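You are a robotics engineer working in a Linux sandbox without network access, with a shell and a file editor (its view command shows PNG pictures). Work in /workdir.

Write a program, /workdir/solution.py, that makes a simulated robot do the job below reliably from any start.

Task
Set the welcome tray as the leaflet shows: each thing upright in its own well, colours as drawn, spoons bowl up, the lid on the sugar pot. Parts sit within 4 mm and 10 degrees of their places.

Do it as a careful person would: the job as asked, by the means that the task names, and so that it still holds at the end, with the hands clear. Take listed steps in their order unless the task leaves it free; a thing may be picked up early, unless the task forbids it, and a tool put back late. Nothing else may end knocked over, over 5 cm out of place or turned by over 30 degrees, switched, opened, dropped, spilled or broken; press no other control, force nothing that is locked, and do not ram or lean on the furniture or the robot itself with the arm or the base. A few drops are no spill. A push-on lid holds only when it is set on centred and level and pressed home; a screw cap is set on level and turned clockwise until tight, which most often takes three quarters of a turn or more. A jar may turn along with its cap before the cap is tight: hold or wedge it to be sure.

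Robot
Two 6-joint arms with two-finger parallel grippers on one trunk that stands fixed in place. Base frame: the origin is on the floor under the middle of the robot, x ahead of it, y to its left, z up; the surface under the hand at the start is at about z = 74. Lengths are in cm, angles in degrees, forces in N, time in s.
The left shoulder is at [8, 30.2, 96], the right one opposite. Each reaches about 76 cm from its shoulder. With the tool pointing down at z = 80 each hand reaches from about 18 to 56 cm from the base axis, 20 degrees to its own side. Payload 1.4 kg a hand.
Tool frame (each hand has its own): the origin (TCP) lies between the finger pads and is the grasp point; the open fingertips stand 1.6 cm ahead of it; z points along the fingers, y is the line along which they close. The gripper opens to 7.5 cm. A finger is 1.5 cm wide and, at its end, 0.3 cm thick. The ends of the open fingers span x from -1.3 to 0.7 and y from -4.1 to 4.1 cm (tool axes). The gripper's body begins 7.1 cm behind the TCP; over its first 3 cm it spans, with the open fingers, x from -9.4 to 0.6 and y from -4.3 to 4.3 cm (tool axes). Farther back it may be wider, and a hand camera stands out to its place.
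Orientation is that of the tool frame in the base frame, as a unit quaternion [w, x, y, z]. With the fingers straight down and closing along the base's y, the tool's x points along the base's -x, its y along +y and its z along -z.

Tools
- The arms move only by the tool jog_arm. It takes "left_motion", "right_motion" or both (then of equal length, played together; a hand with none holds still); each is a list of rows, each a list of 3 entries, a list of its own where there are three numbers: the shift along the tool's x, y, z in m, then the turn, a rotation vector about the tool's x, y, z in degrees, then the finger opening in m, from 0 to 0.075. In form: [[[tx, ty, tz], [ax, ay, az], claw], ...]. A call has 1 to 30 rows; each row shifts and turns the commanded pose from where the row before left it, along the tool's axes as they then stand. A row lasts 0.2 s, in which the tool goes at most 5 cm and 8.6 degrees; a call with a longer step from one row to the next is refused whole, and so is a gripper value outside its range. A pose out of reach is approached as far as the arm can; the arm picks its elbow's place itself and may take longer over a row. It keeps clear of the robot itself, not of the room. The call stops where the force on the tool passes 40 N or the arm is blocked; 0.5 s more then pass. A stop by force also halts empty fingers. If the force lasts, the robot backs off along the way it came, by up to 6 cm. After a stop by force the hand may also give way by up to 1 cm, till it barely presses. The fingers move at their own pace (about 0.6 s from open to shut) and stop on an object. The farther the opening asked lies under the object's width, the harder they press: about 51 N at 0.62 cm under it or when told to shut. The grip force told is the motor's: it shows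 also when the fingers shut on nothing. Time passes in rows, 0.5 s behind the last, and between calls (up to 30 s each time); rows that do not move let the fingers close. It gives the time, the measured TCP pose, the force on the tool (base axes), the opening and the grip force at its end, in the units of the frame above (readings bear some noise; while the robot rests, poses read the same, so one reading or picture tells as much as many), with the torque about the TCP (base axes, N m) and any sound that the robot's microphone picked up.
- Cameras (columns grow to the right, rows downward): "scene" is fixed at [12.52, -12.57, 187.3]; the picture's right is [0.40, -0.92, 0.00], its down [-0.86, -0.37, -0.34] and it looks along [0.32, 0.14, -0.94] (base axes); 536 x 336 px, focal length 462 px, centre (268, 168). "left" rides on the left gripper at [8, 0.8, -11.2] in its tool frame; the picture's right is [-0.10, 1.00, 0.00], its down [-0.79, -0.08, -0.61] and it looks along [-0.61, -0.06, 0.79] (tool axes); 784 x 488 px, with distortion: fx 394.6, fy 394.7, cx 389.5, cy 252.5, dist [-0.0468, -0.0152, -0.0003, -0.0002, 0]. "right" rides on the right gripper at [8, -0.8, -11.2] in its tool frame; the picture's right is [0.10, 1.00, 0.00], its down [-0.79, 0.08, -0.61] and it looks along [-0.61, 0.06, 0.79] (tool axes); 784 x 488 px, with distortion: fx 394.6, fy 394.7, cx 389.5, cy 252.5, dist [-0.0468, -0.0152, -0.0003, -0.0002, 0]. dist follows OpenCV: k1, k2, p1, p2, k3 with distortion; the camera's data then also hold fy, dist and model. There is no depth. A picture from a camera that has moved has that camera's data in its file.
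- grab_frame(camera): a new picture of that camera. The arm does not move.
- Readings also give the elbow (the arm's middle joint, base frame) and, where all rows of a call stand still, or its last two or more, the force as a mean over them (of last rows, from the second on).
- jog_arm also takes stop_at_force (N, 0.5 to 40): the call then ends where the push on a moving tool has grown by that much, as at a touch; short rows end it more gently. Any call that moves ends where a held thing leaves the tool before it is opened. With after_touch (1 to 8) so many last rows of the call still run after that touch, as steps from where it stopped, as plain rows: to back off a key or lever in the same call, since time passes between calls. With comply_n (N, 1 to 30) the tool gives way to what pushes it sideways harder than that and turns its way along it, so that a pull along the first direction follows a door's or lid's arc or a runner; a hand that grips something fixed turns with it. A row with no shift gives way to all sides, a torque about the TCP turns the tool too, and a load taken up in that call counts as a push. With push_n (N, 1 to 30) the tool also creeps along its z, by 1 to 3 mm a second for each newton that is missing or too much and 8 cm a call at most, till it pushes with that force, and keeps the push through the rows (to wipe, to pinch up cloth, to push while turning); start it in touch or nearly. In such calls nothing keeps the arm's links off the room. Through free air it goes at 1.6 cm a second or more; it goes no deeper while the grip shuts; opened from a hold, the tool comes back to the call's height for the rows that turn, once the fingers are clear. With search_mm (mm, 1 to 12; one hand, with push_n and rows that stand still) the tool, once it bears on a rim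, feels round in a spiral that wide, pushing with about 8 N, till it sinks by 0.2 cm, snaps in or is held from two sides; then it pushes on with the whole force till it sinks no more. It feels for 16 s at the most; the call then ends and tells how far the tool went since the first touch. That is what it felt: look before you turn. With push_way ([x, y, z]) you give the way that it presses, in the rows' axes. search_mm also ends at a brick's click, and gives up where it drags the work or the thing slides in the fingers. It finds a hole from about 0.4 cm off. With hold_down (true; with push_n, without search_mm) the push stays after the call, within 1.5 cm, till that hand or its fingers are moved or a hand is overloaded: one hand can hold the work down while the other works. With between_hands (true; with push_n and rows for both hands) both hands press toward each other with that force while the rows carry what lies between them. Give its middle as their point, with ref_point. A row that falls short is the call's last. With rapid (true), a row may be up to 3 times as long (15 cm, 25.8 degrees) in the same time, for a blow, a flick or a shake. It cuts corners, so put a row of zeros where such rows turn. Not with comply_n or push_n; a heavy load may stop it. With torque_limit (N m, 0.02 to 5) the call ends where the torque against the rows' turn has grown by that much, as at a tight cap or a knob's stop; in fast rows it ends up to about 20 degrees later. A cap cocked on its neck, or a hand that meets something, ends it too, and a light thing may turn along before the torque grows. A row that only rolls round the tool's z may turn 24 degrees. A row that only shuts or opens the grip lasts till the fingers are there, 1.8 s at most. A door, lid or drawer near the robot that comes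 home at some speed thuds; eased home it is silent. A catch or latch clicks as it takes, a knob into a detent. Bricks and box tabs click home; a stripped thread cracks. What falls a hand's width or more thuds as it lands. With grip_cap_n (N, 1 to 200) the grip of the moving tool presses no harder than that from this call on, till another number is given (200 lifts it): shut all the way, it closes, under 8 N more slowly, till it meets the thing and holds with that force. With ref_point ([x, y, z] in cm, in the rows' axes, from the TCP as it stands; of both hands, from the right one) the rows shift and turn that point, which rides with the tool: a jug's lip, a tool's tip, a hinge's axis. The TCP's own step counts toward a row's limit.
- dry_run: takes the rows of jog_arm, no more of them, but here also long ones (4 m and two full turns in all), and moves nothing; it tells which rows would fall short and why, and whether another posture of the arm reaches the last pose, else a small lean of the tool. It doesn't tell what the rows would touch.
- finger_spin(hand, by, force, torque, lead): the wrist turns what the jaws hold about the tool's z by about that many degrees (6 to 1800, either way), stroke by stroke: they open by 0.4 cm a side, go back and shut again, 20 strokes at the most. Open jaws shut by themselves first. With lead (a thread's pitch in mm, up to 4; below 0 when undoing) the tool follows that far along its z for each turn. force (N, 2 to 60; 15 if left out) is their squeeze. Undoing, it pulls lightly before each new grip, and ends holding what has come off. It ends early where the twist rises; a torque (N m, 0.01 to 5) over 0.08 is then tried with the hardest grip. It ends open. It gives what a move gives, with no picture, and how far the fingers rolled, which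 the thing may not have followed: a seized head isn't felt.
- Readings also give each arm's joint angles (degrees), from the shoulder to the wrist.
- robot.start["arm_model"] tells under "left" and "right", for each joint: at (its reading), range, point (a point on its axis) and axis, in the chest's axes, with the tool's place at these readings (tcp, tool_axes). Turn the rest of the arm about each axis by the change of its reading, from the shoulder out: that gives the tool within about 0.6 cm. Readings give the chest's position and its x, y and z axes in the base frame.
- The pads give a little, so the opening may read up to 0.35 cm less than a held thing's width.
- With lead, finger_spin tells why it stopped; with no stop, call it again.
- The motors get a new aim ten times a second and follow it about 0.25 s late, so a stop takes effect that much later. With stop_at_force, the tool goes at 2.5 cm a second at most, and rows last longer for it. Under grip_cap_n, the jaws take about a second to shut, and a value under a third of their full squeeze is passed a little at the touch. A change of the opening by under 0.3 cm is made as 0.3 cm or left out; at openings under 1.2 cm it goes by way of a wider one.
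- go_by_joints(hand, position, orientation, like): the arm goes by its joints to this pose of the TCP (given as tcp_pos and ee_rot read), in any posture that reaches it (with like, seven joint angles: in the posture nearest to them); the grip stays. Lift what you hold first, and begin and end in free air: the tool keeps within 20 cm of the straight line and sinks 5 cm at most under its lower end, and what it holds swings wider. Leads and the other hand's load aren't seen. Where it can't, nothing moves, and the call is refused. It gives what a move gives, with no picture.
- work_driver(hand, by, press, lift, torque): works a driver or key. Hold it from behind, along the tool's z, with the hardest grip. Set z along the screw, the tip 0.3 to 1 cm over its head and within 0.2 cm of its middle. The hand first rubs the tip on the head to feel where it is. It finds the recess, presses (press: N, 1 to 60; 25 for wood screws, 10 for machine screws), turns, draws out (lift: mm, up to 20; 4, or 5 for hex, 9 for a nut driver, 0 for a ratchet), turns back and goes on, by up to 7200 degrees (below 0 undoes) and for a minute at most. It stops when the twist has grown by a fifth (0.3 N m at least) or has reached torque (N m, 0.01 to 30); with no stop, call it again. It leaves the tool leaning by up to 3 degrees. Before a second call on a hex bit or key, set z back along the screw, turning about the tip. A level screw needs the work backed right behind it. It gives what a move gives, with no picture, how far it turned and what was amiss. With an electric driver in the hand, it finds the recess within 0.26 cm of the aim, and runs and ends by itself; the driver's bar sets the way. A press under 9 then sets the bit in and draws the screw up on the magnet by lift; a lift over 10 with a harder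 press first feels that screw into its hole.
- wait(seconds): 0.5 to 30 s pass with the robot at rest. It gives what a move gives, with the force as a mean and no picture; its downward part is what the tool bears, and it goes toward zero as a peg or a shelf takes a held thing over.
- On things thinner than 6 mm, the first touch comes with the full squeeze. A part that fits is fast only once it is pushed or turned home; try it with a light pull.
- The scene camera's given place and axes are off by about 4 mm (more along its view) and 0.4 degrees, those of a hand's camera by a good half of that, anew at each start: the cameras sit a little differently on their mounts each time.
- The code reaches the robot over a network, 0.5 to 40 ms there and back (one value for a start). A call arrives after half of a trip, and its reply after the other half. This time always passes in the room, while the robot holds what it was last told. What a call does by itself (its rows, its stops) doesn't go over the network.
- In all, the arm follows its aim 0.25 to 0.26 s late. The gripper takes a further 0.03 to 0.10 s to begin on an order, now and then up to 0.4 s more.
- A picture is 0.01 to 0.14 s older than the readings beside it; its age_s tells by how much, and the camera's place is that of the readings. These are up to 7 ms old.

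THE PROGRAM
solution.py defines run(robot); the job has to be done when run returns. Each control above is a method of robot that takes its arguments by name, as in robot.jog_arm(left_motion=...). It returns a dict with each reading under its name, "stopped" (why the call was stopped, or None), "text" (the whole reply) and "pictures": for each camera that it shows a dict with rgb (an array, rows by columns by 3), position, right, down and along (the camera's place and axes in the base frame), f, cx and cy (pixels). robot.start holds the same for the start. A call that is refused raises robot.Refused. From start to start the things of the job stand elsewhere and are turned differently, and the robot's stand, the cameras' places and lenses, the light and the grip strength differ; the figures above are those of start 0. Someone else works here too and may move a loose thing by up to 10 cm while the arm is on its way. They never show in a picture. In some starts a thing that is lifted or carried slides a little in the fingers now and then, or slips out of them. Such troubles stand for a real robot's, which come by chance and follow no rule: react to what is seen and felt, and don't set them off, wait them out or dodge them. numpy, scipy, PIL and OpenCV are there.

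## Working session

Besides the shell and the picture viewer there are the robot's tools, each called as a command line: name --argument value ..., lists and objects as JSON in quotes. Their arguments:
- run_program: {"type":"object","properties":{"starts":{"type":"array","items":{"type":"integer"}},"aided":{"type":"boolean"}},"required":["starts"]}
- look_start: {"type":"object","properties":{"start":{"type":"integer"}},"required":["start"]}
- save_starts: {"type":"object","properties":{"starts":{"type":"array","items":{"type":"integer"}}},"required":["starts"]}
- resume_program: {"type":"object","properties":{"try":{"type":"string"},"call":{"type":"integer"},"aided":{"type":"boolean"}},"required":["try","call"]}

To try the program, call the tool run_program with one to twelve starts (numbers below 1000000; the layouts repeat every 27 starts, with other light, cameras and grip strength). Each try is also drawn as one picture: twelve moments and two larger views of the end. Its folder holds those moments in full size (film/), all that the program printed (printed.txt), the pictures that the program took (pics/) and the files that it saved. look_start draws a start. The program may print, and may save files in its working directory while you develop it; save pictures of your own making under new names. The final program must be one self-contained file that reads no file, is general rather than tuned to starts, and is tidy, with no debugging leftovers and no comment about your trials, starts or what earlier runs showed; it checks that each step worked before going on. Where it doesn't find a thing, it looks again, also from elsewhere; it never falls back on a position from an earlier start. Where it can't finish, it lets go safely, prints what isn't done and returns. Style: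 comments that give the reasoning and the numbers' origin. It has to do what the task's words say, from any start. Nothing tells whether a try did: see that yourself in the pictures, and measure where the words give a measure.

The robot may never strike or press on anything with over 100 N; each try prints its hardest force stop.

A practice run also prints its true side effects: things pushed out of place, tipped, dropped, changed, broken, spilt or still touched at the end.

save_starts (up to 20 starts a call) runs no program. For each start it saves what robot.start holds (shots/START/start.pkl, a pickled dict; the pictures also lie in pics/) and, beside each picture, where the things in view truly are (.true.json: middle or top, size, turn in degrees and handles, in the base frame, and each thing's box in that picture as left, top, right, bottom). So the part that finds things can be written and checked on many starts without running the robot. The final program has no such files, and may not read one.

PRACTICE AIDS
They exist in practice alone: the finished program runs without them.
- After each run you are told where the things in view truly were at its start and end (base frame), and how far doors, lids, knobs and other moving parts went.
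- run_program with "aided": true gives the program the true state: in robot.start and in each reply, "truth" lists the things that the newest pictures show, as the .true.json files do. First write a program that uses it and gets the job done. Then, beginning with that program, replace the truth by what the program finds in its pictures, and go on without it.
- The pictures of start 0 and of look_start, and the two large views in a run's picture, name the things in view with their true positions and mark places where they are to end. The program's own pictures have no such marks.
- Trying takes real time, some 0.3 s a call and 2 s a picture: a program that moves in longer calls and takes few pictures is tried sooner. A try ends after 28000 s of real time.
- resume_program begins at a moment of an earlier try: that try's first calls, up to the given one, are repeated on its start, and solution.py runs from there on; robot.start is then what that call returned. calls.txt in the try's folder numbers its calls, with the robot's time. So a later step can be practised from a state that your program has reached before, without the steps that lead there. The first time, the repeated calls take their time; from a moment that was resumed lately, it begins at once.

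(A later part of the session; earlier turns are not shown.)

```bash
cd /workdir; cat src/10_geometry.py src/20_world.py
```

```text
"""Sets the welcome tray as its leaflet shows.

The tray is the measuring standard: its wells have a known layout, so every picture that shows
some of it tells where the hand's camera truly is.  These sightings calibrate each arm while it
works.  Things are found by colour and measured by fitting their outlines.  A planner chooses a
grip that suits both the place where a thing stands and its well; where there is none (the thing
lies on its side, or only the other arm reaches the well) it sets the thing down on the mat first.

Lengths are in cm and angles in degrees.  Poses are 4 x 4 matrices in the tray's frame: origin
under the tray's middle, axes and heights as in the base frame.  A small displacement is six
numbers: a shift, then a rotation vector about the pose's own origin, both along the tray's axes.
"""
import itertools

import cv2
import numpy as np
from scipy.spatial import ConvexHull
from scipy.spatial.transform import Rotation

X, Y, Z = np.eye(3)


class Trouble(Exception):
    """A step did not work; the caller looks again and tries anew."""


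# ---------------------------------------------------------------------------------- geometry

def turn(axis, angle):
    """Pose (or array of poses) that turns about a unit axis."""
    a = np.radians(np.asarray(angle, float))[..., None, None]
    k = np.zeros((4, 4))
    k[:3, :3] = skew(axis)
    return np.eye(4) + np.sin(a) * k + (1 - np.cos(a)) * (k @ k)


def shift(x=0.0, y=0.0, z=0.0):
    """Pose (or array of poses) that only shifts."""
    p = np.stack(np.broadcast_arrays(x, y, z), -1)
    m = np.tile(np.eye(4), p.shape[:-1] + (1, 1))
    m[..., :3, 3] = p
    return m


def skew(v):
    return np.array([[0, -v[2], v[1]], [v[2], 0, -v[0]], [-v[1], v[0], 0.0]])


def inv(m):
    return np.linalg.inv(m)


def apply(m, points):
    return points @ np.swapaxes(m[..., :3, :3], -1, -2) + (m[..., None, :3, 3] if m.ndim > 2 else m[:3, 3])


def unit(v):
    return v / (np.linalg.norm(v, axis=-1, keepdims=True) + 1e-12)


def angle_between(a, b):
    return np.degrees(np.arccos(np.clip((unit(a) * unit(b)).sum(-1), -1, 1)))


def nudge(m, step):
    """The pose after a small displacement."""
    out = np.eye(4)
    out[:3, :3] = cv2.Rodrigues(np.radians(step[3:]))[0] @ m[:3, :3]
    out[:3, 3] = m[:3, 3] + step[:3]
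    return out


def between(a, b):
    """The displacement that leads from pose a to pose b."""
    spin = Rotation.from_matrix(b[:3, :3] @ a[:3, :3].T).as_rotvec(degrees=True)
    return np.r_[b[:3, 3] - a[:3, 3], spin]


def lever(arm):
    """Maps a displacement about one point to the same displacement about a point `arm` from it."""
    m = np.eye(6)
    m[:3, 3:] = -skew(arm) * np.radians(1)
    return m


def spread(cm, degrees):
    """Covariance of a displacement; each argument is one number or one per axis."""
    return np.diag(np.r_[np.broadcast_to(cm, 3), np.broadcast_to(degrees, 3)] ** 2.0)


def grid(*axes):
    """All combinations of the given values, one row each."""
    return np.stack([a.ravel() for a in np.meshgrid(*axes, indexing="ij")], -1).astype(float)


class Solid:
    """A convex body, given by its corners."""

    def __init__(self, corners, colour=None):
        self.corners = np.asarray(corners, float)
        self.planes = np.unique(ConvexHull(self.corners).equations.round(5), axis=0)
        self.colour = colour

    def hides(self, pose, eye, points, grow=0.0):
        """Which points lie behind this body, seen from the eye."""
        back = inv(pose)
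        eye, rays = apply(back, eye), (points - eye) @ back[:3, :3].T
        slope = rays @ self.planes[:, :3].T
        room = grow - self.planes[:, :3] @ eye - self.planes[:, 3]
        with np.errstate(divide="ignore", invalid="ignore"):
            reach = room / slope
        enter = np.where(slope < 0, reach, 0).max(1)
        leave = np.where(slope >= 0, reach, 1).min(1)
        return (enter < leave) & (enter < 1)


def block(x, y, z, colour=None):
    return Solid(grid(x, y, z), colour)


def lathe(profile, colour=None):
    """A round body from (radius, height) pairs; 32 sides stay within 0.15 mm of a circle."""
    a = np.linspace(0, 2 * np.pi, 32, endpoint=False)
    return Solid(np.vstack([np.c_[r * np.cos(a), r * np.sin(a), np.full(32, z)] for r, z in profile]), colour)


# -------------------------------------------------------------------------------- kinematics
# Link lengths and ranges are those of robot.start["arm_model"].  The joints are counted here
# the same way for both arms: swing (to the left), shoulder, elbow, wrist pitch, wrist side
# swing (to the left) and roll; with all of them at zero the tool points straight ahead.

SIDE = {"left": 1, "right": -1}
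UPPER_ARM, FOREARM, ELBOW_OFFSET, WRIST, HAND, CRANK = 26.4, 24.5, 6.0, 7.4, 16.63, 4.4
REACH = UPPER_ARM + np.hypot(FOREARM, ELBOW_OFFSET)
# The elbow is kept 12 degrees from straight (which is at -76): there the arm cannot be steered.
JOINT_LOW = np.array([-125.0, -85, -64, -88, -85, -118])
JOINT_HIGH = np.array([125.0, 116, 84, 88, 85, 118])
TOOL_AT_ZERO = shift(HAND, 0, -CRANK) @ turn(Y, 90)


def forward(q):
    """Frames of the six joints and the tool, in the frame of the arm's foot."""
    q = np.moveaxis(np.asarray(q, float), -1, 0)
    frames = [turn(Z, q[0])]
    for offset, axis, angle in (((2, 0, 0), Y, q[1]), ((0, 0, UPPER_ARM), Y, q[2]),
                                ((FOREARM, 0, ELBOW_OFFSET), Y, q[3]), ((WRIST, 0, 0), Z, q[4]),
                                ((0, 0, 0), X, q[5])):
        frames.append(frames[-1] @ shift(*offset) @ turn(axis, angle))
    return frames + [frames[-1] @ TOOL_AT_ZERO]


def bend_arm(out, up):
    """Shoulder and elbow angles that bring the wrist so far out and up; NaN beyond reach."""
    lower = REACH - UPPER_ARM
    with np.errstate(invalid="ignore"):
        bend = np.arccos((out ** 2 + up ** 2 - UPPER_ARM ** 2 - lower ** 2) / (2 * UPPER_ARM * lower))
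    shoulder = np.arctan2(out, up) - np.arctan2(lower * np.sin(bend), UPPER_ARM + lower * np.cos(bend))
    return np.degrees(shoulder), np.degrees(bend + np.arctan2(ELBOW_OFFSET, FOREARM)) - 90


def inverse(tool):
    """Joint angles for tool poses in the frame of the arm's foot; NaN beyond reach."""
    x, z = tool[..., :3, 0], tool[..., :3, 2]
    w = tool[..., :3, 3] - HAND * z - CRANK * x
    swing = np.arctan2(w[..., 1], w[..., 0])
    out = np.stack([np.cos(swing), np.sin(swing), 0 * swing], -1)
    pitch = np.arctan2(-z[..., 2], (z * out).sum(-1))
    side = np.arcsin(np.clip((z * np.cross(Z, out)).sum(-1), -1, 1))
    shoulder, elbow = bend_arm((w * out).sum(-1) - 2 - WRIST * np.cos(pitch), w[..., 2] + WRIST * np.sin(pitch))
    unrolled = -np.sin(pitch)[..., None] * out - np.cos(pitch)[..., None] * Z
    roll = np.arctan2((x * np.cross(z, unrolled)).sum(-1), (x * unrolled).sum(-1))
    swing, pitch, side, roll = np.degrees([swing, pitch, side, roll])
    return np.stack([swing, shoulder, elbow, pitch - shoulder - elbow, side, roll], -1)


def to_column(q):
    """Joint angles as swing, wrist out, wrist up, tool pitch, side swing, roll: good for paths."""
    q = np.moveaxis(np.asarray(q, float), -1, 0)
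    a, b = np.radians(q[1]), np.radians(q[1] + q[2])
    out = UPPER_ARM * np.sin(a) + FOREARM * np.cos(b) + ELBOW_OFFSET * np.sin(b)
    up = UPPER_ARM * np.cos(a) - FOREARM * np.sin(b) + ELBOW_OFFSET * np.cos(b)
    return np.stack([q[0], out, up, q[1] + q[2] + q[3], q[4], q[5]], -1)


def from_column(c):
    c = np.moveaxis(np.asarray(c, float), -1, 0)
    shoulder, elbow = bend_arm(c[1], c[2])
    return np.stack([c[0], shoulder, elbow, c[3] - shoulder - elbow, c[4], c[5]], -1)


# ------------------------------------------------------------------------- the fixed furniture
# All of it is measured from pictures, in the tray's frame.

TABLE_Z, MAT_Z, TRAY_Z, RACK_Z = 74.0, 75.2, 77.4, 77.2
TRAY = ((-11.3, 11.3), (-18.0, 18.0))
MAT = ((-21.2, 11.0), (-42.9, 42.9))
RACK = ((7.4, 11.0), (-42.0, -20.5))
TABLE = ((-26.0, 40.0), (-56.0, 56.0))
FURNITURE = [block(*TRAY, (MAT_Z, TRAY_Z)), block(*MAT, (TABLE_Z, MAT_Z)), block(*RACK, (MAT_Z, RACK_Z))]
CLOTHS = ((14.0, 40.0), (-60.0, -2.0), 79.5)         # the duster and the shirts behind the mat
LEAFLET = np.array([0.864, -0.086, -0.497, 23.0])    # plane of its face, which leans back by 30 degrees
LEAFLET_SPAN = (1.0, 45.5)
PLATFORM = ((-9.0, 15.6), (-42.0, 42.0), 85.2)       # the arms' common foot plate, in the base frame

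# The wells: x, y, then the radius, or half the length along x and along y.
WELLS = {
    "blue tea": (6.05, 14.2, 1.2, 2.4), "green tea": (6.05, 8.4, 1.2, 2.4), "yellow tea": (6.05, 2.6, 1.2, 2.4),
    "shortbread 1": (6.05, -3.6, 0.9, 1.6), "shortbread 2": (6.05, -8.0, 0.9, 1.6), "milk": (6.05, -14.2, 2.2),
    "card": (10.25, 2.0, 0.16, 4.6),
    "red jam": (-0.75, 14.2, 2.1), "orange jam": (-0.75, 8.0, 2.1), "purple jam": (-0.75, 1.8, 2.1),
    "pot": (-0.15, -5.4, 2.7), "spoon 1": (-0.55, -11.4, 0.2, 0.48), "spoon 2": (-0.55, -15.4, 0.2, 0.48),
    "gold capsule 1": (-7.55, 15.2, 1.63), "teal capsule 1": (-7.55, 10.2, 1.63),
    "gold capsule 2": (-7.55, 5.2, 1.63), "teal capsule 2": (-7.55, 0.2, 1.63),
    "cup 1": (-7.35, -5.8, 2.92), "cup 2": (-7.35, -14.0, 2.92),
}


def landmark_edges():
    """Points on the wells' rims and the furniture's outlines.

    A row holds the point, the outward direction, how the colour changes going inward, and when
    the point is on the outline: 0 always, 1 if its side faces the camera, -1 if it faces away.
    """
    darker, redder, bluer = unit(np.array([[-1.0, -1, -1], [1, -0.2, -0.8], [-1, -0.4, -0.1]]))
    rows = []

    def sides(xs, ys, heights, changes, pitch):
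        corners = np.array([(xs[0], ys[0]), (xs[0], ys[1]), (xs[1], ys[1]), (xs[1], ys[0]), (xs[0], ys[0])])
        for a, b, outward, change in zip(corners, corners[1:], (-X, Y, X, -Y), changes):
            count = int(np.ceil(np.linalg.norm(b - a) / pitch))
            for t, (z, when) in itertools.product((np.arange(count) + 0.5) / count, heights):
                if change is not None:
                    rows.append(np.r_[a + (b - a) * t, z, outward, change, when])

    for x, y, *size in WELLS.values():
        if len(size) == 1:
            for a in np.linspace(0, 2 * np.pi, 28, endpoint=False):
                outward = np.array([np.cos(a), np.sin(a), 0])
                rows.append(np.r_[(x, y, TRAY_Z) + size[0] * outward, outward, darker, 0])
        else:
            sides((x - size[0], x + size[0]), (y - size[1], y + size[1]), [(TRAY_Z, 0)], [darker] * 4, 0.6)
    sides(*TRAY, [(TRAY_Z, -1), (MAT_Z, 1)], [redder, redder, darker, redder], 0.8)
    sides(*MAT, [(MAT_Z, -1), (TABLE_Z, 1)], [bluer] * 4, 1.0)
    sides(*RACK, [(RACK_Z, -1), (MAT_Z, 1)], [-bluer, -bluer, None, None], 1.0)
    return np.array(rows)


LANDMARKS = landmark_edges()


# ------------------------------------------------------------------------------------ the hand
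# A finger as seen from the other hand's camera: at each z of the tool, the x of its back edge
# and its thickness.  Its front edge is straight.

FINGER = np.array([(1.6, -0.3, 0.25), (-0.4, -1.8, 0.8), (-2.4, -3.7, 1.6), (-4.4, -6.3, 2.5),
                   (-5.0, -9.6, 2.7), (-6.5, -9.6, 2.7)])
FINGER_FRONT = 0.65
FULLY_OPEN = 7.5


def finger_corners(width, side, sections):
    return np.array([(x, side * (width / 2 + y), z) for z, back, thick in sections
                     for x in (back, FINGER_FRONT) for y in (0, thick)])


def hand_balls(width):
    """Balls (x, y, z, radius) that cover the hand: points on the fingers, larger ones behind."""
    balls = []
    for z in (1.6, 1.1, 0.6, 0.1, -0.4, -1.0, -1.7, -2.4, -3.4, -4.4, -5.0):
        back, thick = (np.interp(-z, -FINGER[:, 0], FINGER[:, k]) for k in (1, 2))
        for x in np.linspace(back, FINGER_FRONT, int(np.ceil((FINGER_FRONT - back) / 1.7)) + 1):
            balls += [(x, side * (width / 2 + y), z, 0) for side in (1, -1) for y in (0, thick)]
    balls += [(x, y, -7.5, 1.2) for x in (-8.6, -6, -3, -0.4) for y in (-3.6, -1.2, 1.2, 3.6)]     # slide rail
    balls += [(-8.3, 0, -9.6, 1.9)] + [(-CRANK, 0, z, 3.0) for z in (-11, -14, -17)]              # motors
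    balls += [(x, 0, -12, 0.9) for x in (0, 1.5, 3, 4.5, 6)]                                       # camera rod
    balls += [(8.3, y, -12, 1.8) for y in (-0.8, 0.8)]                                             # camera
    return np.array(balls, float)


class Obstacles:
    """The room as upright prisms with rounded corners, so that straight up is always free."""

    def __init__(self, prisms):
        """A prism is x, y, heading, half length, half width, rounding radius, top."""
        self.prisms = np.array(prisms, float).reshape(-1, 7)

    def distance(self, points):
        """From each point to the nearest prism or the leaflet; negative inside."""
        flat = points.reshape(-1, 3).astype(np.float32)
        near = np.maximum(-(flat @ LEAFLET[:3] + LEAFLET[3]) - 0.7,
                          np.maximum(LEAFLET_SPAN[0] - flat[:, 1], flat[:, 1] - LEAFLET_SPAN[1]))
        near = np.minimum(near, flat[:, 2] - TABLE_Z)
        for x, y, heading, a, b, radius, top in self.prisms.tolist():
            size = np.hypot(a, b) + radius + 3
            i = np.nonzero((flat[:, 2] < top + 3) & (abs(flat[:, 0] - x) < size) & (abs(flat[:, 1] - y) < size))[0]
            dx, dy, dz = (flat[i] - np.float32([x, y, top])).T
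            c, s = np.cos(np.radians(heading)), np.sin(np.radians(heading))
            u, v = abs(c * dx + s * dy) - a, abs(c * dy - s * dx) - b
            side = np.hypot(np.maximum(u, 0), np.maximum(v, 0)) + np.minimum(np.maximum(u, v), 0) - radius
            gap = np.hypot(np.maximum(side, 0), np.maximum(dz, 0)) + np.minimum(np.maximum(side, dz), 0)
            near[i] = np.minimum(near[i], gap)
        return np.minimum(near, 3).reshape(points.shape[:-1])

    def clearance(self, poses, balls):
        """The least room (up to 1 cm or more) around balls that ride on each of the poses."""
        return (self.distance(apply(poses, balls[:, :3])) - balls[:, 3]).min(-1)


def prism(xs, ys, top, frame=np.eye(4)):
    x, y, _ = apply(frame, np.array([np.mean(xs), np.mean(ys), 0]))
    return (x, y, np.degrees(np.arctan2(frame[1, 0], frame[0, 0])), np.ptp(xs) / 2, np.ptp(ys) / 2, 0, top)
```

```bash
cd /workdir; cat src/30_camera.py
```

```text
# ----------------------------------------------------------------------------------- pictures

def camera_pose(picture):
    m = np.eye(4)
    m[:3] = np.c_[picture["right"], picture["down"], picture["along"], picture["position"]]
    return m


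class Lens:
    def __init__(self, picture):
        self.focal = np.array([picture["f"], picture.get("fy", picture["f"])])
        self.centre = np.array([picture["cx"], picture["cy"]])
        self.dist = picture.get("dist", np.zeros(5))
        self.shape = picture["rgb"].shape[:2]

    def project(self, points):
        """Pixels of points in the camera's frame; those beside or behind it land off the picture."""
        depth = np.maximum(points[..., 2], 0.01)
        x, y = points[..., 0] / depth, points[..., 1] / depth
        k1, k2, p1, p2 = self.dist[:4]
        r2 = np.minimum(x * x + y * y, 2.5)
        gain = 1 + k1 * r2 + k2 * r2 * r2
        bent = np.stack([x * gain + 2 * p1 * x * y + p2 * (r2 + 2 * x * x),
                         y * gain + p1 * (r2 + 2 * y * y) + 2 * p2 * x * y], -1)
        return np.clip(bent * self.focal + self.centre, -5000, 5000)

    def free_mask(self, mount=None, width=0.0, margin=5):
        """Pixels that neither the hand itself nor the picture's border spoil."""
        free = np.zeros(self.shape, np.uint8)
        free[1:-1, 1:-1] = 1
        if mount is not None:
            back = inv(mount)
            for side, k in itertools.product((1, -1), range(len(FINGER) - 1)):
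                corners = self.project(apply(back, finger_corners(width, side, FINGER[k:k + 2])))
                cv2.fillConvexPoly(free, cv2.convexHull(corners.astype(np.int32)), 0)
            free[int(self.project(apply(back, np.array([FINGER_FRONT, 0, -5.0])))[1]):] = 0
        return cv2.erode(free, np.ones((2 * margin + 1,) * 2, np.uint8)) > 0


def lookup(image, pixels):
    """The image's values at the nearest pixels; its border stands for all that lies outside."""
    u = np.clip(np.rint(pixels[..., 0]), 0, image.shape[1] - 1).astype(int)
    v = np.clip(np.rint(pixels[..., 1]), 0, image.shape[0] - 1).astype(int)
    return image[v, u]


def sample(image, pixels):
    """The image's values, interpolated, on a two-dimensional array of pixel positions."""
    return cv2.remap(image, pixels.astype(np.float32), None, cv2.INTER_LINEAR, borderMode=cv2.BORDER_REPLICATE)


class View:
    """A picture with the pose of its camera."""

    def __init__(self, picture, pose, mount=None, width=0.0):
        self.lens = Lens(picture)
        self.rgb = picture["rgb"]
        self.free = self.lens.free_mask(mount, width)
        self.pose = pose
        self.gain = np.ones(3)

    @property
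    def eye(self):
        return self.pose[:3, 3]

    def project(self, points):
        return self.lens.project((points - self.eye) @ self.pose[:3, :3])

    def sees(self, points, blockers=()):
        """Which points are in the picture and behind none of the (solid, pose, margin) blockers."""
        seen = lookup(self.free, self.project(points))
        for solid, pose, grow in blockers:
            if seen.any():
                seen[seen] = ~solid.hides(pose, self.eye, points[seen], grow)
        return seen

    def edges(self, points, along, outward, span, strength):
        """Looks for an edge within `span` pixels across each point of an outline.

        strength(change, spots) rates the relative change of colour, going inward, at each spot.
        Gives each edge's pixel, its direction across, and a weight that is 0 where there is none.
        """
        pixels = self.project(points)
        tangent = unit(self.project(points + 0.01 * along) - pixels)
        across = np.c_[-tangent[:, 1], tangent[:, 0]]
        across *= np.sign(((self.project(points + 0.01 * outward) - pixels) * across).sum(1))[:, None]
        pitch = 0.5 if span < 8 else 1.0
        steps = np.arange(-span - 2 * pitch, span + 2.1 * pitch, pitch)
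        spots = pixels[:, None] + steps[:, None] * across[:, None]
        colour = sum(sample(self.rgb, spots + k * tangent[:, None]).astype(np.float32) for k in (-1.5, 0, 1.5)) / 3
        # 10 grey levels keep the grain of dark parts from counting as a large relative change.
        change = (colour[:, :-2] - colour[:, 2:]) / (2 * pitch) / (colour.mean(1, keepdims=True) + 10)
        rating, steps = strength(change, spots[:, 1:-1], across), steps[1:-1]
        rating = rating * lookup(self.free, spots[:, 1:-1])
        peak = (rating[:, 1:-1] >= rating[:, :-2]) & (rating[:, 1:-1] >= rating[:, 2:])
        k = np.argmax(rating[:, 1:-1] * peak * np.exp(-0.5 * (steps[1:-1] / span) ** 2), 1) + 1
        rows = np.arange(len(k))
        before, best, after = rating[rows, k - 1], rating[rows, k], rating[rows, k + 1]
        offset = steps[k] + pitch * np.clip(0.5 * (before - after) / np.minimum(before - 2 * best + after, -1e-6), -1, 1)
        weight = np.clip((best - 0.025) / 0.08, 0, 1) * peak[rows, k - 1]
        return pixels + offset[:, None] * across, across, weight

    def linearise(self, points, centre, found, across):
        """How far the points project from the edges found, and how that changes if they move together."""
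        pixels = self.project(points)
        slope = np.stack([((self.project(points + 0.001 * axis) - pixels) * across).sum(1) for axis in (X, Y, Z)], 1) * 1000
        return ((pixels - found) * across).sum(1), np.c_[slope, np.cross(points - centre, slope) * np.radians(1)]


def robust(miss, weight, span):
    """Weights (1 / pixel squared) that fade for edges far off.

    Neighbouring points err together, so each counts as a third of a measurement.
    """
    sigma = max(span / 3.5, 0.6)
    return weight / (1 + (miss / sigma) ** 2) ** 2 / sigma ** 2 / 3


def narrowing(span):
    """Search widths, in pixels, from a first one down to the finest."""
    spans = [span]
    while spans[-1] > 3:
        spans.append(spans[-1] * 0.72)
    return spans + [2.5]


def align(view, guess, doubt, blockers, tries=1):
    """Sets the view's pose so that the furniture's edges fit its picture.

    `guess` and its covariance `doubt` are what was known before.  With several tries the fit also
    starts from poses scattered accordingly.  Gives the information matrix of the picture alone and
    how many edge points fit, as a count and as a share of those in sight.
    """
    view.pose = guess
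    points, outward, change, when = np.split(LANDMARKS, [3, 6, 9], axis=1)
    facing = np.sign(((view.eye - points) * outward).sum(1))
    keep = (when[:, 0] == 0) | (when[:, 0] == facing)
    for solid, pose, grow in blockers:
        keep[keep] = ~solid.hides(pose, view.eye, points[keep], grow)
    points, outward, change = points[keep], outward[keep], change[keep]
    firm = inv(doubt)
    wobble = np.sqrt(np.trace(doubt[:3, :3])) / 25 + np.radians(np.sqrt(np.trace(doubt[3:, 3:])))
    first_span = np.clip(1.5 * view.lens.focal[0] * wobble, 5, 20)
    scatter = np.random.default_rng(0).multivariate_normal(np.zeros(6), doubt, tries)
    scatter[0] = 0
    best = (0, 0.0, guess, np.zeros((6, 6)))
    for step in scatter:
        view.pose = nudge(guess, step)
        for span in narrowing(first_span):
            i = view.sees(points)
            if i.sum() < 12:
                break
            found, across, weight = view.edges(points[i], np.cross(Z, outward[i]), outward[i], span,
                                               lambda c, *_: (c * change[i, None]).sum(-1))
            miss, slope = view.linearise(points[i], view.eye, found, across)
            w = robust(miss, weight, span)
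            information = slope.T * w @ slope
            pull = slope.T * w @ miss - firm @ between(guess, view.pose)
            view.pose = nudge(view.pose, np.linalg.solve(information + firm, pull))
        else:
            fits = (abs(miss) < 1) & (weight > 0.1)
            if fits.sum() > best[0]:
                best = (fits.sum(), fits.mean(), view.pose, information)
    view.pose = best[2]
    return best[3], best[0], best[1]


def find_tray(picture):
    """The base frame's pose in the tray's frame, from the scene camera; None if the tray is hidden."""
    view = View(picture, camera_pose(picture))
    # Seen from above at one pixel a centimetre, the mat is bluish, the tray and the table reddish.
    xs, ys = np.arange(-5.0, 100), np.arange(-100.0, 100)
    pixels = view.project(grid(xs, ys, [MAT_Z + 1])).reshape(len(xs), len(ys), 2)
    colour = sample(view.rgb, pixels).astype(np.float32)
    redness = np.clip((colour[..., 0] - colour[..., 2]) / (colour[..., 0] + colour[..., 2] + 30), -0.15, 0.15)
    plan = grid(np.arange(-25.0, 16), np.arange(-48.0, 49))
    pattern = np.where(inside(plan, MAT) & ~inside(plan, TRAY) & ~inside(plan, RACK), -1, 1).reshape(41, 97)
    match = cv2.matchTemplate(redness * lookup(view.free, pixels), (pattern - pattern.mean()).astype(np.float32), cv2.TM_CCORR)
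    i, j = np.unravel_index(match.argmax(), match.shape)
    base = shift(-25 - xs[i], -48 - ys[j])
    guess = base @ camera_pose(picture)
    # The camera is off by 0.4 cm and 0.4 degrees; the tray's place and heading are still rough.
    carry = lever(guess[:3, 3] - (0, 0, TRAY_Z))
    rough = carry @ spread((1.5, 1.5, 0.01), (0.01, 0.01, 2)) @ carry.T
    doubt = rough + spread(0.4, 0.4)
    _, count, _ = align(view, guess, doubt, [(solid, np.eye(4), -0.1) for solid in FURNITURE], tries=30)
    if count < 150:
        return None
    step = inv(carry) @ rough @ inv(doubt) @ between(guess, view.pose)
    return shift(step[0], step[1]) @ turn(Z, step[5]) @ base


def inside(points, area, margin=0.0):
    (x0, x1), (y0, y1) = area[:2]
    x, y = points[..., 0], points[..., 1]
    return (x > x0 - margin) & (x < x1 + margin) & (y > y0 - margin) & (y < y1 + margin)
```

```bash
cd /workdir; cat src/50_arm.py src/60_survey_tmp.py; cat dev/build.py dev/vz.py
```

```text
# ------------------------------------------------------------------------------------- an arm

class Calibration:
    """Kalman filter for how an arm's true pose differs from what its motors read."""

    # Standard deviations beforehand, sized to the errors of some millimetres and 2 to 6 degrees.
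    OFFSET, SAG, PLAY, FOOT, MOUNT, DRIFT = (slice(*s) for s in ((0, 6), (6, 12), (12, 18), (18, 24), (24, 30), (30, 36)))
    SIGMA = np.r_[1.2, 0.8, 0.8, 2.0, 2.0, 2.5,         # zero of each joint
                  0.01, 0.1, 0.1, 0.25, 0.25, 0.1,      # sag, in degrees per N m of the arm's weight
                  [0.07] * 6,                           # backlash
                  0.8, 0.8, 0.4, 0.5, 0.6, 0.6,         # the arm's foot against the tray
                  [0.25] * 3, [0.25] * 3,               # the camera on the hand
                  [0.04] * 3, [0.07] * 3]               # the rest, which changes with the posture

    def __init__(self, foot):
        self.nominal_foot = foot
        self.state = np.zeros(len(self.SIGMA))
        self.doubt = np.diag(self.SIGMA ** 2)
        self.sightings = 0

    @property
    def foot(self):
        return nudge(self.nominal_foot, self.state[self.FOOT] + 0)

    @property
    def mount_error(self):
        return nudge(np.eye(4), self.state[self.MOUNT])

    @staticmethod
    def axes(frames):
        return np.stack([f[..., :3, k] for f, k in zip(frames, (2, 1, 1, 1, 2, 0))], -2)

    def weight_torques(self, frames):
        """Of the links' rough masses (kg) on each joint, in N m."""
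        joints = np.stack([f[..., :3, 3] for f in frames[:6]], -2)
        hand = frames[5][..., :3, 3] + 6 * frames[5][..., :3, 0]
        loads = (((joints[..., 1, :] + joints[..., 2, :]) / 2, 1.5, 2), ((joints[..., 2, :] + joints[..., 3, :]) / 2, 1.0, 3),
                 (joints[..., 4, :], 0.5, 4), (hand, 1.0, 6))
        moment = sum(np.cross(at[..., None, :] - joints, -0.0981 * mass * Z) * (np.arange(6) < borne_by)[:, None]
                     for at, mass, borne_by in loads)
        return (moment * self.axes(frames)).sum(-1)

    def joint_error(self, q, play=0.0):
        s = self.state
        return s[self.OFFSET] + s[self.SAG] * self.weight_torques(forward(q)) + s[self.PLAY] * play

    def predict(self, q, play, mount):
        """The camera's pose at the joint readings q, and its derivative by the state."""
        frames = [self.foot @ f for f in forward(q + self.joint_error(q, play))]
        tool = frames[6]
        camera = nudge(tool @ self.mount_error @ mount, self.state[self.DRIFT])
        eye = camera[:3, 3]
        joints = np.array([np.r_[np.cross(axis, eye - f[:3, 3]) * np.radians(1), axis]
                           for f, axis in zip(frames, self.axes(frames))]).T
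        return camera, np.hstack([joints, joints * self.weight_torques(frames), joints * play, lever(eye - self.foot[:3, 3]),
                                  lever(eye - tool[:3, 3]) @ np.kron(np.eye(2), tool[:3, :3]), np.eye(6)])

    def moved(self, by):
        """What was learnt about the drift fades over some 30 degrees of joint travel."""
        keep = np.ones(len(self.state))
        keep[self.DRIFT] = np.exp(-np.linalg.norm(by) / 30)
        self.state *= keep
        self.doubt = self.doubt * np.outer(keep, keep) + np.diag(self.SIGMA ** 2 * (1 - keep ** 2))

    def learn(self, slope, step, information):
        """Takes in a fit that moved the camera by `step` from the prediction."""
        # No picture is trusted beyond 0.2 mm and 0.04 degrees; the first ones less, as the
        # derivatives are still taken some degrees away from the truth.
        floor = spread(0.02, 0.04) * (100 if self.sightings < 2 else 1)
        before = slope @ self.doubt @ slope.T
        pull = (information + inv(before)) @ step
        gain = self.doubt @ slope.T @ inv(np.eye(6) + information @ (before + floor))
        self.state = self.state + gain @ pull
        self.doubt = self.doubt - gain @ information @ slope @ self.doubt
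        self.doubt = (self.doubt + self.doubt.T) / 2
        self.sightings += 1


class Arm:
    """One arm.  `joints`, `tool` and all targets are true values; only `read` and `aim` are the motors'."""

    def __init__(self, robot, name, base):
        self.robot, self.name = robot, name
        self.foot_in_base = shift(6, 30 * SIDE[name], 96)
        self.calibration = Calibration(base @ self.foot_in_base)
        self.play = np.zeros(6)
        self.reply = robot.start
        self.read = self.aim = self.to_joints(self.reading())
        self.width = self.opening = robot.start[name + "_width"]
        picture = robot.start["pictures"][name]
        self.lens = Lens(picture)
        self.given_mount = inv(self.reading()) @ camera_pose(picture)
        self.mount = self.given_mount       # the camera's true pose on the fingers' frame

    def reading(self):
        w, x, y, z = self.reply[self.name + "_ee_rot"]
        m = shift(*self.reply[self.name + "_tcp_pos"])
        m[:3, :3] = Rotation.from_quat([x, y, z, w]).as_matrix()
        return m

    def to_joints(self, tool_in_base):
        return inverse(inv(self.foot_in_base) @ tool_in_base)

    def note(self, read):
        """Takes a new joint reading.  Backlash changes sides within 0.3 degrees of travel."""
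        self.play = np.clip(self.play + (read - self.read) / 0.3, -1, 1)
        self.calibration.moved(read - self.read)
        self.read = read

    @property
    def flange(self):
        """From the end of the kinematic chain to the fingers' frame."""
        return self.calibration.mount_error @ self.given_mount @ inv(self.mount)

    @property
    def tool(self):
        return self.calibration.predict(self.read, self.play, self.given_mount)[0] @ inv(self.mount)

    @property
    def joints(self):
        return self.read + self.calibration.joint_error(self.read, self.play)

    def pose_at(self, q):
        return self.calibration.foot @ forward(q)[6] @ self.flange

    def solve(self, tools):
        return inverse(inv(self.calibration.foot) @ tools @ inv(self.flange))

    def slack(self, q):
        """Degrees to the nearest joint stop; -inf beyond reach."""
        read = q - self.calibration.state[Calibration.OFFSET]
        return np.nan_to_num(np.minimum(read - JOINT_LOW, JOINT_HIGH - read).min(-1), nan=-np.inf)

    def for_motors(self, q):
        return q - self.calibration.joint_error(q, self.play)

    def rows(self, aims, opening):
        tools = forward(np.vstack([self.aim, aims]))[6]
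        steps = inv(tools[:-1]) @ tools[1:]
        spins = Rotation.from_matrix(steps[:, :3, :3]).as_rotvec(degrees=True)
        return [[(s[:3, 3] / 100).tolist(), r.tolist(), opening / 100] for s, r in zip(steps, spins)]

    def send(self, aims, opening=None, **options):
        """Plays motor aims, one a row; raises Trouble if the arm was stopped or fell short."""
        if opening is not None:
            self.opening = float(np.clip(opening, 0, FULLY_OPEN))
        for k in range(0, len(aims), 30):
            part = aims[k:k + 30]
            self.reply = self.robot.jog_arm(**{self.name + "_motion": self.rows(part, self.opening)}, **options)
            self.width = self.reply[self.name + "_width"]
            self.note(self.to_joints(self.reading()))
            self.aim = part[-1]
            if self.reply["stopped"] or "out of reach" in self.reply["text"]:
                self.aim = self.read
                raise Trouble(f"the {self.name} arm was stopped: {self.reply['stopped'] or 'out of reach'}")

    def paced(self, path, pace):
        """Motor aims along a dense path of joint angles, `pace` cm (or 8 degrees) a row at most."""
        aims = np.vstack([self.aim, self.for_motors(path)])
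        tools = forward(aims)[6]
        steps = inv(tools[:-1]) @ tools[1:]
        spin = np.degrees(Rotation.from_matrix(steps[:, :3, :3]).magnitude())
        time = np.r_[0, np.cumsum(np.maximum(np.linalg.norm(steps[:, :3, 3], axis=1) / pace, spin / 7.5) + 1e-6)]
        ticks = np.linspace(0, time[-1], int(np.ceil(time[-1])) + 1)[1:]
        return np.stack([np.interp(ticks, time, column) for column in aims.T], 1)

    def follow(self, path, pace=3.5, opening=None):
        self.send(self.paced(path, pace), opening)

    def allows(self, path):
        """Whether the controller, which keeps the arm off the robot itself, would follow this path."""
        aims = self.paced(path, 2.5)
        aims = aims[np.unique(np.linspace(0, len(aims) - 1, 30).round().astype(int))]
        reply = self.robot.dry_run(**{self.name + "_motion": self.rows(aims, self.opening)})
        return "fall short" not in reply["text"]

    def look(self, blockers):
        """Takes a picture, finds the camera's true pose from it and improves the calibration."""
        picture = self.robot.grab_frame(camera=self.name)["pictures"][self.name]
        self.note(self.to_joints(camera_pose(picture) @ inv(self.given_mount)))
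        cal = self.calibration
        guess, slope = cal.predict(self.read, self.play, self.given_mount)
        view = View(picture, guess, self.mount, self.width)
        doubt = slope @ cal.doubt @ slope.T
        unsure = np.sqrt(np.trace(doubt[3:, 3:]))
        information, count, share = align(view, guess, doubt, blockers, tries=60 if unsure > 2 else 8 if unsure > 0.6 else 1)
        # While the arm is uncalibrated, only a wide view of the wells rules out a false fit.
        if share > 0.5 and count > (120 if unsure > 2 else 20):
            cal.learn(slope, between(guess, view.pose), information)
        view.pose, slope = cal.predict(self.read, self.play, self.given_mount)
        view.doubt = slope @ cal.doubt @ slope.T
        view.fit = (count, share, unsure, between(guess, view.pose))
        return view


def route(arm, start, end, room, balls, margin=1.5):
    """A dense path of joint angles between two postures that keeps clear of the room, or None."""
    a, b = to_column(start), to_column(end)
    t = np.linspace(0, 1, 41)[:, None]
    ends = room.clearance(arm.pose_at(np.array([start, end])), balls)
    for rise, pull_in, lead in ((0, 0, 0), (3, 0, 0.12), (6, 0, 0.2), (10, 4, 0.25), (14, 8, 0.3), (18, 14, 0.3)):
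        across = np.clip((t - lead) / (1 - 2 * lead), 0, 1)
        hump = np.clip(np.minimum(t, 1 - t) / (lead + 0.1), 0, 1)
        c = a + (b - a) * across
        c[:, 2:3] += hump * (max(a[2], b[2]) + rise - c[:, 2:3]) * (rise > 0)
        c[:, 1:2] -= pull_in * np.sin(np.pi * across)
        c[:, 1] = np.minimum(c[:, 1], np.sqrt(np.maximum((REACH - 0.35) ** 2 - c[:, 2] ** 2, 0)))
        path = from_column(c)
        offset = arm.calibration.state[Calibration.OFFSET]
        path[:, 3] = np.clip(path[:, 3], JOINT_LOW[3] + offset[3] + 1, JOINT_HIGH[3] + offset[3] - 1)
        path[0], path[-1] = start, end
        if arm.slack(path[1:-1]).min() < 0:
            continue
        wanted = np.minimum(margin, np.minimum(ends[0] - 0.05 + 10 * t[:, 0], ends[1] - 0.05 + 10 * (1 - t[:, 0])))
        if (room.clearance(arm.pose_at(path), balls) >= wanted).all():
            return path
    return None


class Survey:
    def __init__(self, robot):
        self.base = find_tray(robot.start["pictures"]["scene"])
        self.arms = {name: Arm(robot, name, self.base) for name in SIDE}
        self.blockers = [(s, np.eye(4), -0.1) for s in FURNITURE] + [(block(*PLATFORM[:2], (80, PLATFORM[2])), self.base, 0.5)]
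        self.room = Obstacles([prism(*PLATFORM[:2], PLATFORM[2] + 4, self.base), prism(*TABLE, 87)])
        self.rng = np.random.default_rng(0)
        self.views = []

    def go(self, arm, q):
        path = route(arm, arm.joints, q, self.room, hand_balls(arm.width))
        if path is None or not arm.allows(path):
            return False
        arm.follow(path, 4.5)
        return True

    def park(self, arm):
        return self.go(arm, from_column([50 * SIDE[arm.name], 27, 27, 80, 0, 0]))

    def cover(self, arm, points, need, most):
        s = SIDE[arm.name]
        low, high = np.array([-35, 14, 14, 55, -40, -112]), np.array([85, 51, 36, 120, 40, 112])
        c = self.rng.uniform(low, high, (6000, 6))
        c[:, 0] *= -s
        q = from_column(c)
        q = q[arm.slack(q) > 3]
        q = q[self.room.clearance(arm.pose_at(q), hand_balls(FULLY_OPEN)[::3]) > 1.1][:1200]
        cameras = arm.pose_at(q) @ arm.mount
        rays = points - cameras[:, None, :3, 3]
        free = arm.lens.free_mask(arm.mount, FULLY_OPEN, margin=22)
        quality = lookup(free, arm.lens.project(rays @ cameras[:, :3, :3])).astype(float)
        quality *= np.minimum(36 / np.linalg.norm(rays, axis=-1), 1) ** 2 * np.clip((62 - angle_between(rays, -Z)) / 22, 0, 1)
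        over = apply(inv(self.base), points + rays / -rays[..., 2:] * -(PLATFORM[2] - points[:, 2:]))
        quality *= over[..., 0] > PLATFORM[0][1] + 1
        for _ in range(most):
            gain = np.minimum(quality, need).sum(1)
            if gain.max() < 0.012 * len(points):
                break
            travel = abs(q - arm.joints).max(1)
            for k in np.argsort(-gain / (1 + travel / 400))[:10]:
                if self.go(arm, q[k]):
                    break
                quality[k] = 0
            self.views.append((arm.name, arm.look(self.blockers)))
            need = need - np.minimum(quality[k], need)
            quality *= np.clip(np.linalg.norm(cameras[:, :3, 3] - cameras[k, :3, 3], axis=1) / 12, 0, 1)[:, None]
        return need
import sys,glob
parts=sorted(glob.glob('/workdir/src/*.py'))
s=''.join(open(p).read() for p in parts)
open('/workdir/dev/prog.py','w').write(s)
for t in sys.argv[1:]: s+='\n\n'+open(f'/workdir/dev/{t}.py').read()
open('/workdir/solution.py','w').write(s)
import cv2,numpy as np,pickle
def mont(ims,cols,path='/tmp/a.png',scale=1,labels=None):
    ims=[np.ascontiguousarray(i) for i in ims]
    H=max(i.shape[0] for i in ims);W=max(i.shape[1] for i in ims)
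    out=[]
    for k,i in enumerate(ims):
        c=np.zeros((H,W,3),np.uint8);c[:i.shape[0],:i.shape[1]]=i if i.ndim==3 else i[...,None]
        c=cv2.resize(c,None,fx=scale,fy=scale,interpolation=cv2.INTER_AREA if scale<1 else cv2.INTER_CUBIC)
        cv2.putText(c,str(labels[k] if labels else k),(3,14),0,0.5,(255,0,255),1);out.append(c)
    while len(out)%cols: out.append(out[0]*0)
    cv2.imwrite(path,np.vstack([np.hstack(out[i:i+cols]) for i in range(0,len(out),cols)])[:,:,::-1])
def pics(run):
    st,log=pickle.load(open(f'/workdir/runs/{run}/log.pkl','rb'))
    return [(l[1],l[2],l[3]['pictures'][l[1]],l[3].get('truth')) for l in log if l[0]=='pic']
```

View /workdir/start0/pics/000_scene.png

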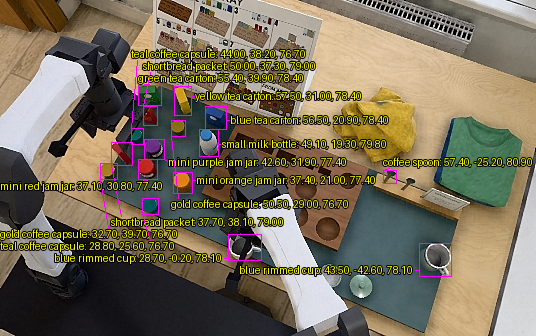

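View /workdir/start0/pics/000_right.png

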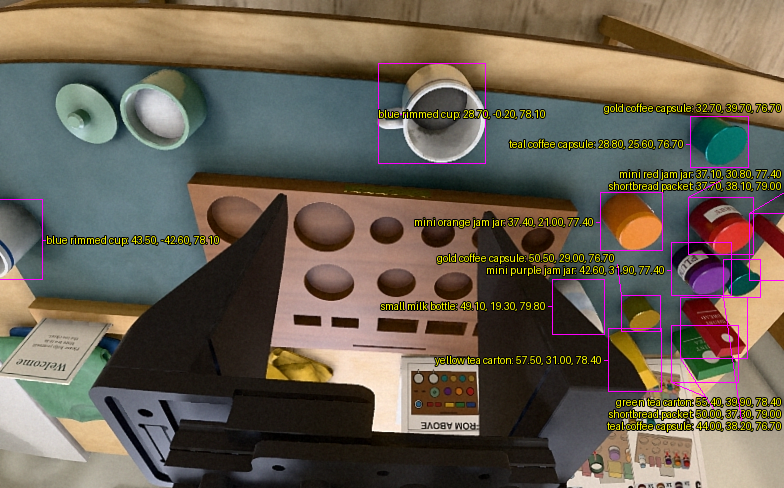

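```bash
cd /workdir; ls shots/0 shots/0/pics; cat shots/0/pics/000_scene.true.json | head -c 2500; cat dev/t5.py; sed -n 1,40p dev/ba.py
```

```text
shots/0:
pics
start.pkl

shots/0/pics:
000_left.json
000_left.png
000_left.true.json
000_right.json
000_right.png
000_right.true.json
000_scene.json
000_scene.png
000_scene.true.json
{"time_s": 0.0, "things": [{"name": "blue tea carton", "centre": [56.5, 20.9, 78.4], "size": [4.6, 2.2, 6.4], "yaw": -90.0, "tilt": 0, "foot_top_z": [75.2, 81.6], "box": [205, 106, 226, 129]}, {"name": "green tea carton", "centre": [55.4, 39.9, 78.4], "size": [4.6, 2.2, 6.4], "yaw": -62.0, "tilt": 0, "foot_top_z": [75.2, 81.6], "box": [138, 85, 161, 105]}, {"name": "yellow tea carton", "centre": [57.5, 31.0, 78.4], "size": [4.6, 2.2, 6.4], "yaw": 46.0, "tilt": 0, "foot_top_z": [75.2, 81.6], "box": [174, 86, 191, 115]}, {"name": "shortbread packet", "centre": [50.0, 37.3, 79.0], "size": [3.0, 1.6, 7.6], "yaw": 103.0, "tilt": 0, "foot_top_z": [75.2, 82.8], "box": [143, 106, 157, 125]}, {"name": "shortbread packet", "centre": [37.7, 38.1, 79.0], "size": [3.0, 1.6, 7.6], "yaw": -109.0, "tilt": 0, "foot_top_z": [75.2, 82.8], "box": [111, 142, 132, 165]}, {"name": "small milk bottle", "centre": [49.1, 19.3, 79.8], "size": [4.2, 4.2, 9.2], "yaw": 12.0, "tilt": 0, "foot_top_z": [75.2, 84.4], "box": [199, 129, 218, 156]}, {"name": "mini red jam jar", "centre": [37.1, 30.8, 77.4], "size": [4.0, 4.0, 4.4], "yaw": -89.0, "tilt": 0, "foot_top_z": [75.2, 79.6], "box": [138, 159, 157, 179]}, {"name": "mini orange jam jar", "centre": [37.4, 21.0, 77.4], "size": [4.0, 4.0, 4.4], "yaw": 172.0, "tilt": 0, "foot_top_z": [75.2, 79.6], "box": [173, 172, 192, 193]}, {"name": "mini purple jam jar", "centre": [42.6, 31.9, 77.4], "size": [4.0, 4.0, 4.4], "yaw": -2.0, "tilt":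 0, "foot_top_z": [75.2, 79.6], "box": [144, 139, 164, 159]}, {"name": "gold coffee capsule", "centre": [32.7, 39.7, 76.7], "size": [3.6, 3.6, 3.0], "yaw": 13.0, "tilt": 0, "foot_top_z": [75.2, 78.2], "box": [100, 163, 117, 179]}, {"name": "teal coffee capsule", "centre": [44.0, 38.2, 76.7], "size": [3.6, 3.6, 3.0], "yaw": 156.0, "tilt": 0, "foot_top_z": [75.2, 78.2], "box": [131, 128, 143, 144]}, {"name": "gold coffee capsule", "centre": [50.5, 29.0, 76.7], "size": [3.6, 3.6, 3.0], "yaw": 73.0, "tilt": 0, "foot_top_z": [75.2, 78.2], "box": [171, 120, 185, 136]}, {"name": "teal coffee capsule", "centre": [28.8, 25.6, 76.7], "size": [3.6, 3.6, 3.0], "yaw": 153.0, "tilt": 0, "foot_top_z": [75.2, 78.2], "box": [142, 198, 158, 214]}, {"name": "blue rimmed cup", "centre": [28.7, -0.2, 78.1], "size": [7.8, 5.7, 5.8], "yaw": -80.0, "tilt": 0, "foot_top_z": [75.2, 81.0], "box": [228, 234, 261, 260]}, {"name": "coffee spoon", "centre": [57.4, -25.2, 80.9], "size": [2.2, 0.5, 10.7], "yaw": -90.0, "tilt": 1, "foot_top_z": from prog import *
import pickle,time,json
np.set_printoptions(precision=2,suppress=True)
from ba import origin
t=time.time();E=[]
for s in range(27):
    d=pickle.load(open(f'../shots/{s}/start.pkl','rb'));b=find_tray(d['pictures']['scene'])
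    if b is None: print(s,None);continue
    B=inv(b);E.append(np.r_[B[:2,3]-origin(s)-[.14,-.16],np.degrees(B[1,0])])
E=np.array(E);print(len(E),E.mean(0),E.std(0),abs(E).max(0),time.time()-t)
from vz import *;from cam0 import *
import json,sys
# tray frame: origin tray centre, z as base
P0=dict(tx=11.3,ty=18.,tz=77.4,mx0=-21.3,mx1=11.,my0=-42.2,my1=42.4,rackx0=7.,rackx1=11.,racky0=-42,racky1=-20.5,rackz=77.4)
CIRC=dict(milk=(6.1,-14.2,2.15),j0=(-.7,14.4,2.1),j1=(-.7,8.2,2.1),j2=(-.7,1.9,2.1),pot=(-.1,-5.3,2.7),c0=(-7.5,15.4,1.6),c1=(-7.5,10.4,1.6),c2=(-7.5,5.4,1.6),c3=(-7.5,.3,1.6),u0=(-7.4,-5.8,2.9),u1=(-7.4,-14,2.9))
RECT=dict(t0=(6.1,14.4,1.2,2.4),t1=(6.1,8.5,1.2,2.4),t2=(6.1,2.7,1.2,2.4),s0=(6.1,-3.5,.9,1.6),s1=(6.1,-7.9,.9,1.6),card=(10.4,2.1,.15,4.6),p0=(-.5,-11.3,.2,.5),p1=(-.5,-15.4,.2,.5))
for k,v in {**CIRC,**RECT}.items():
    for i,a in enumerate(v): P0[f'{k}.{i}']=a
KEYS=list(P0);TH=np.array([P0[k] for k in KEYS],float)
def model(th,cam):
    g=dict(zip(KEYS,th));P=[];N=[];W=[];D=[]
    dark=np.array([-1,-1,-1])/1.73;red=np.array([1,-.2,-.8])/1.3;blue=np.array([-1,-.4,-.1])/1.08
    def add(p,d,n,w): P.append(p);D.append(np.broadcast_to(d,p.shape));N.append(np.broadcast_to(n,p.shape));W.append(np.broadcast_to(w,p.shape))
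    for k in CIRC:
        a=np.linspace(0,2*np.pi,28,endpoint=False);n=np.c_[np.cos(a),np.sin(a),0*a]
        add(np.array([g[k+'.0'],g[k+'.1'],g['tz']])+n*g[k+'.2'],np.cross(Z,n),n,dark)
    def rect(x0,x1,y0,y1,zt,zb,w,m,sides=range(4)):
        for i,(a,b,n) in enumerate([((x0,y0),(x0,y1),-X),((x1,y0),(x1,y1),X),((x0,y0),(x1,y0),-Y),((x0,y1),(x1,y1),Y)]):
            if i not in sides: continue
            t=np.linspace(.15,.85,m[i//2])[:,None] if m[i//2]<10 else np.linspace(.02,.98,m[i//2])[:,None]
            z=zb if (cam-np.r_[a,0])@n>0 else zt
            add(np.r_[a,z]*(1-t)+np.r_[b,z]*t,np.cross(Z,n),n,w[i] if isinstance(w,list) else w)
    for k in RECT:
        x,y,a,b=[g[f'{k}.{i}'] for i in range(4)]
        rect(x-a,x+a,y-b,y+b,g['tz'],g['tz'],dark,(2,1) if k[0]=='p' else (12,1) if k=='card' else (7,4))
    rect(-g['tx'],g['tx'],-g['ty'],g['ty'],g['tz'],75.2,[red,dark,red,red],(36,24))
    rect(g['mx0'],g['mx1'],g['my0'],g['my1'],75.2,74,blue,(60,26))
    rect(g['rackx0'],g['rackx1'],g['racky0'],g['racky1'],g['rackz'],75.2,-blue,(20,4),[0,3])
    return [np.vstack(a) for a in (P,D,N,W)]
FING=[(1.6,-.3,.25),(-.4,-1.8,.8),(-2.4,-3.7,1.6),(-4.4,-6.3,2.5),(-5,-9.6,2.7),(-6.5,-9.6,2.7)]
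MOUNT={h:T(np.array([[-.098*s,.995,0],[-.787,-.077*s,-.612],[-.609,-.06*s,.791]]).T,[7.98,.78*s,-11.24]) for h,s in SIDE.items()}
def gmask(p,h,w):
    m=np.zeros(p['rgb'].shape[:2],np.uint8)
    if h=='scene': return m
    for s in(1,-1):
        for a,b in zip(FING,FING[1:]):
            V=np.array([[x,s*(w/2+y),z] for z,x0,t in(a,b) for x in(x0,.7) for y in(0,t)])
            cv2.fillConvexPoly(m,cv2.convexHull(proj(p,MOUNT[h],V).astype(np.int32)),1)
    m[375:]=1
    return cv2.dilate(m,np.ones((13,13),np.uint8))
```

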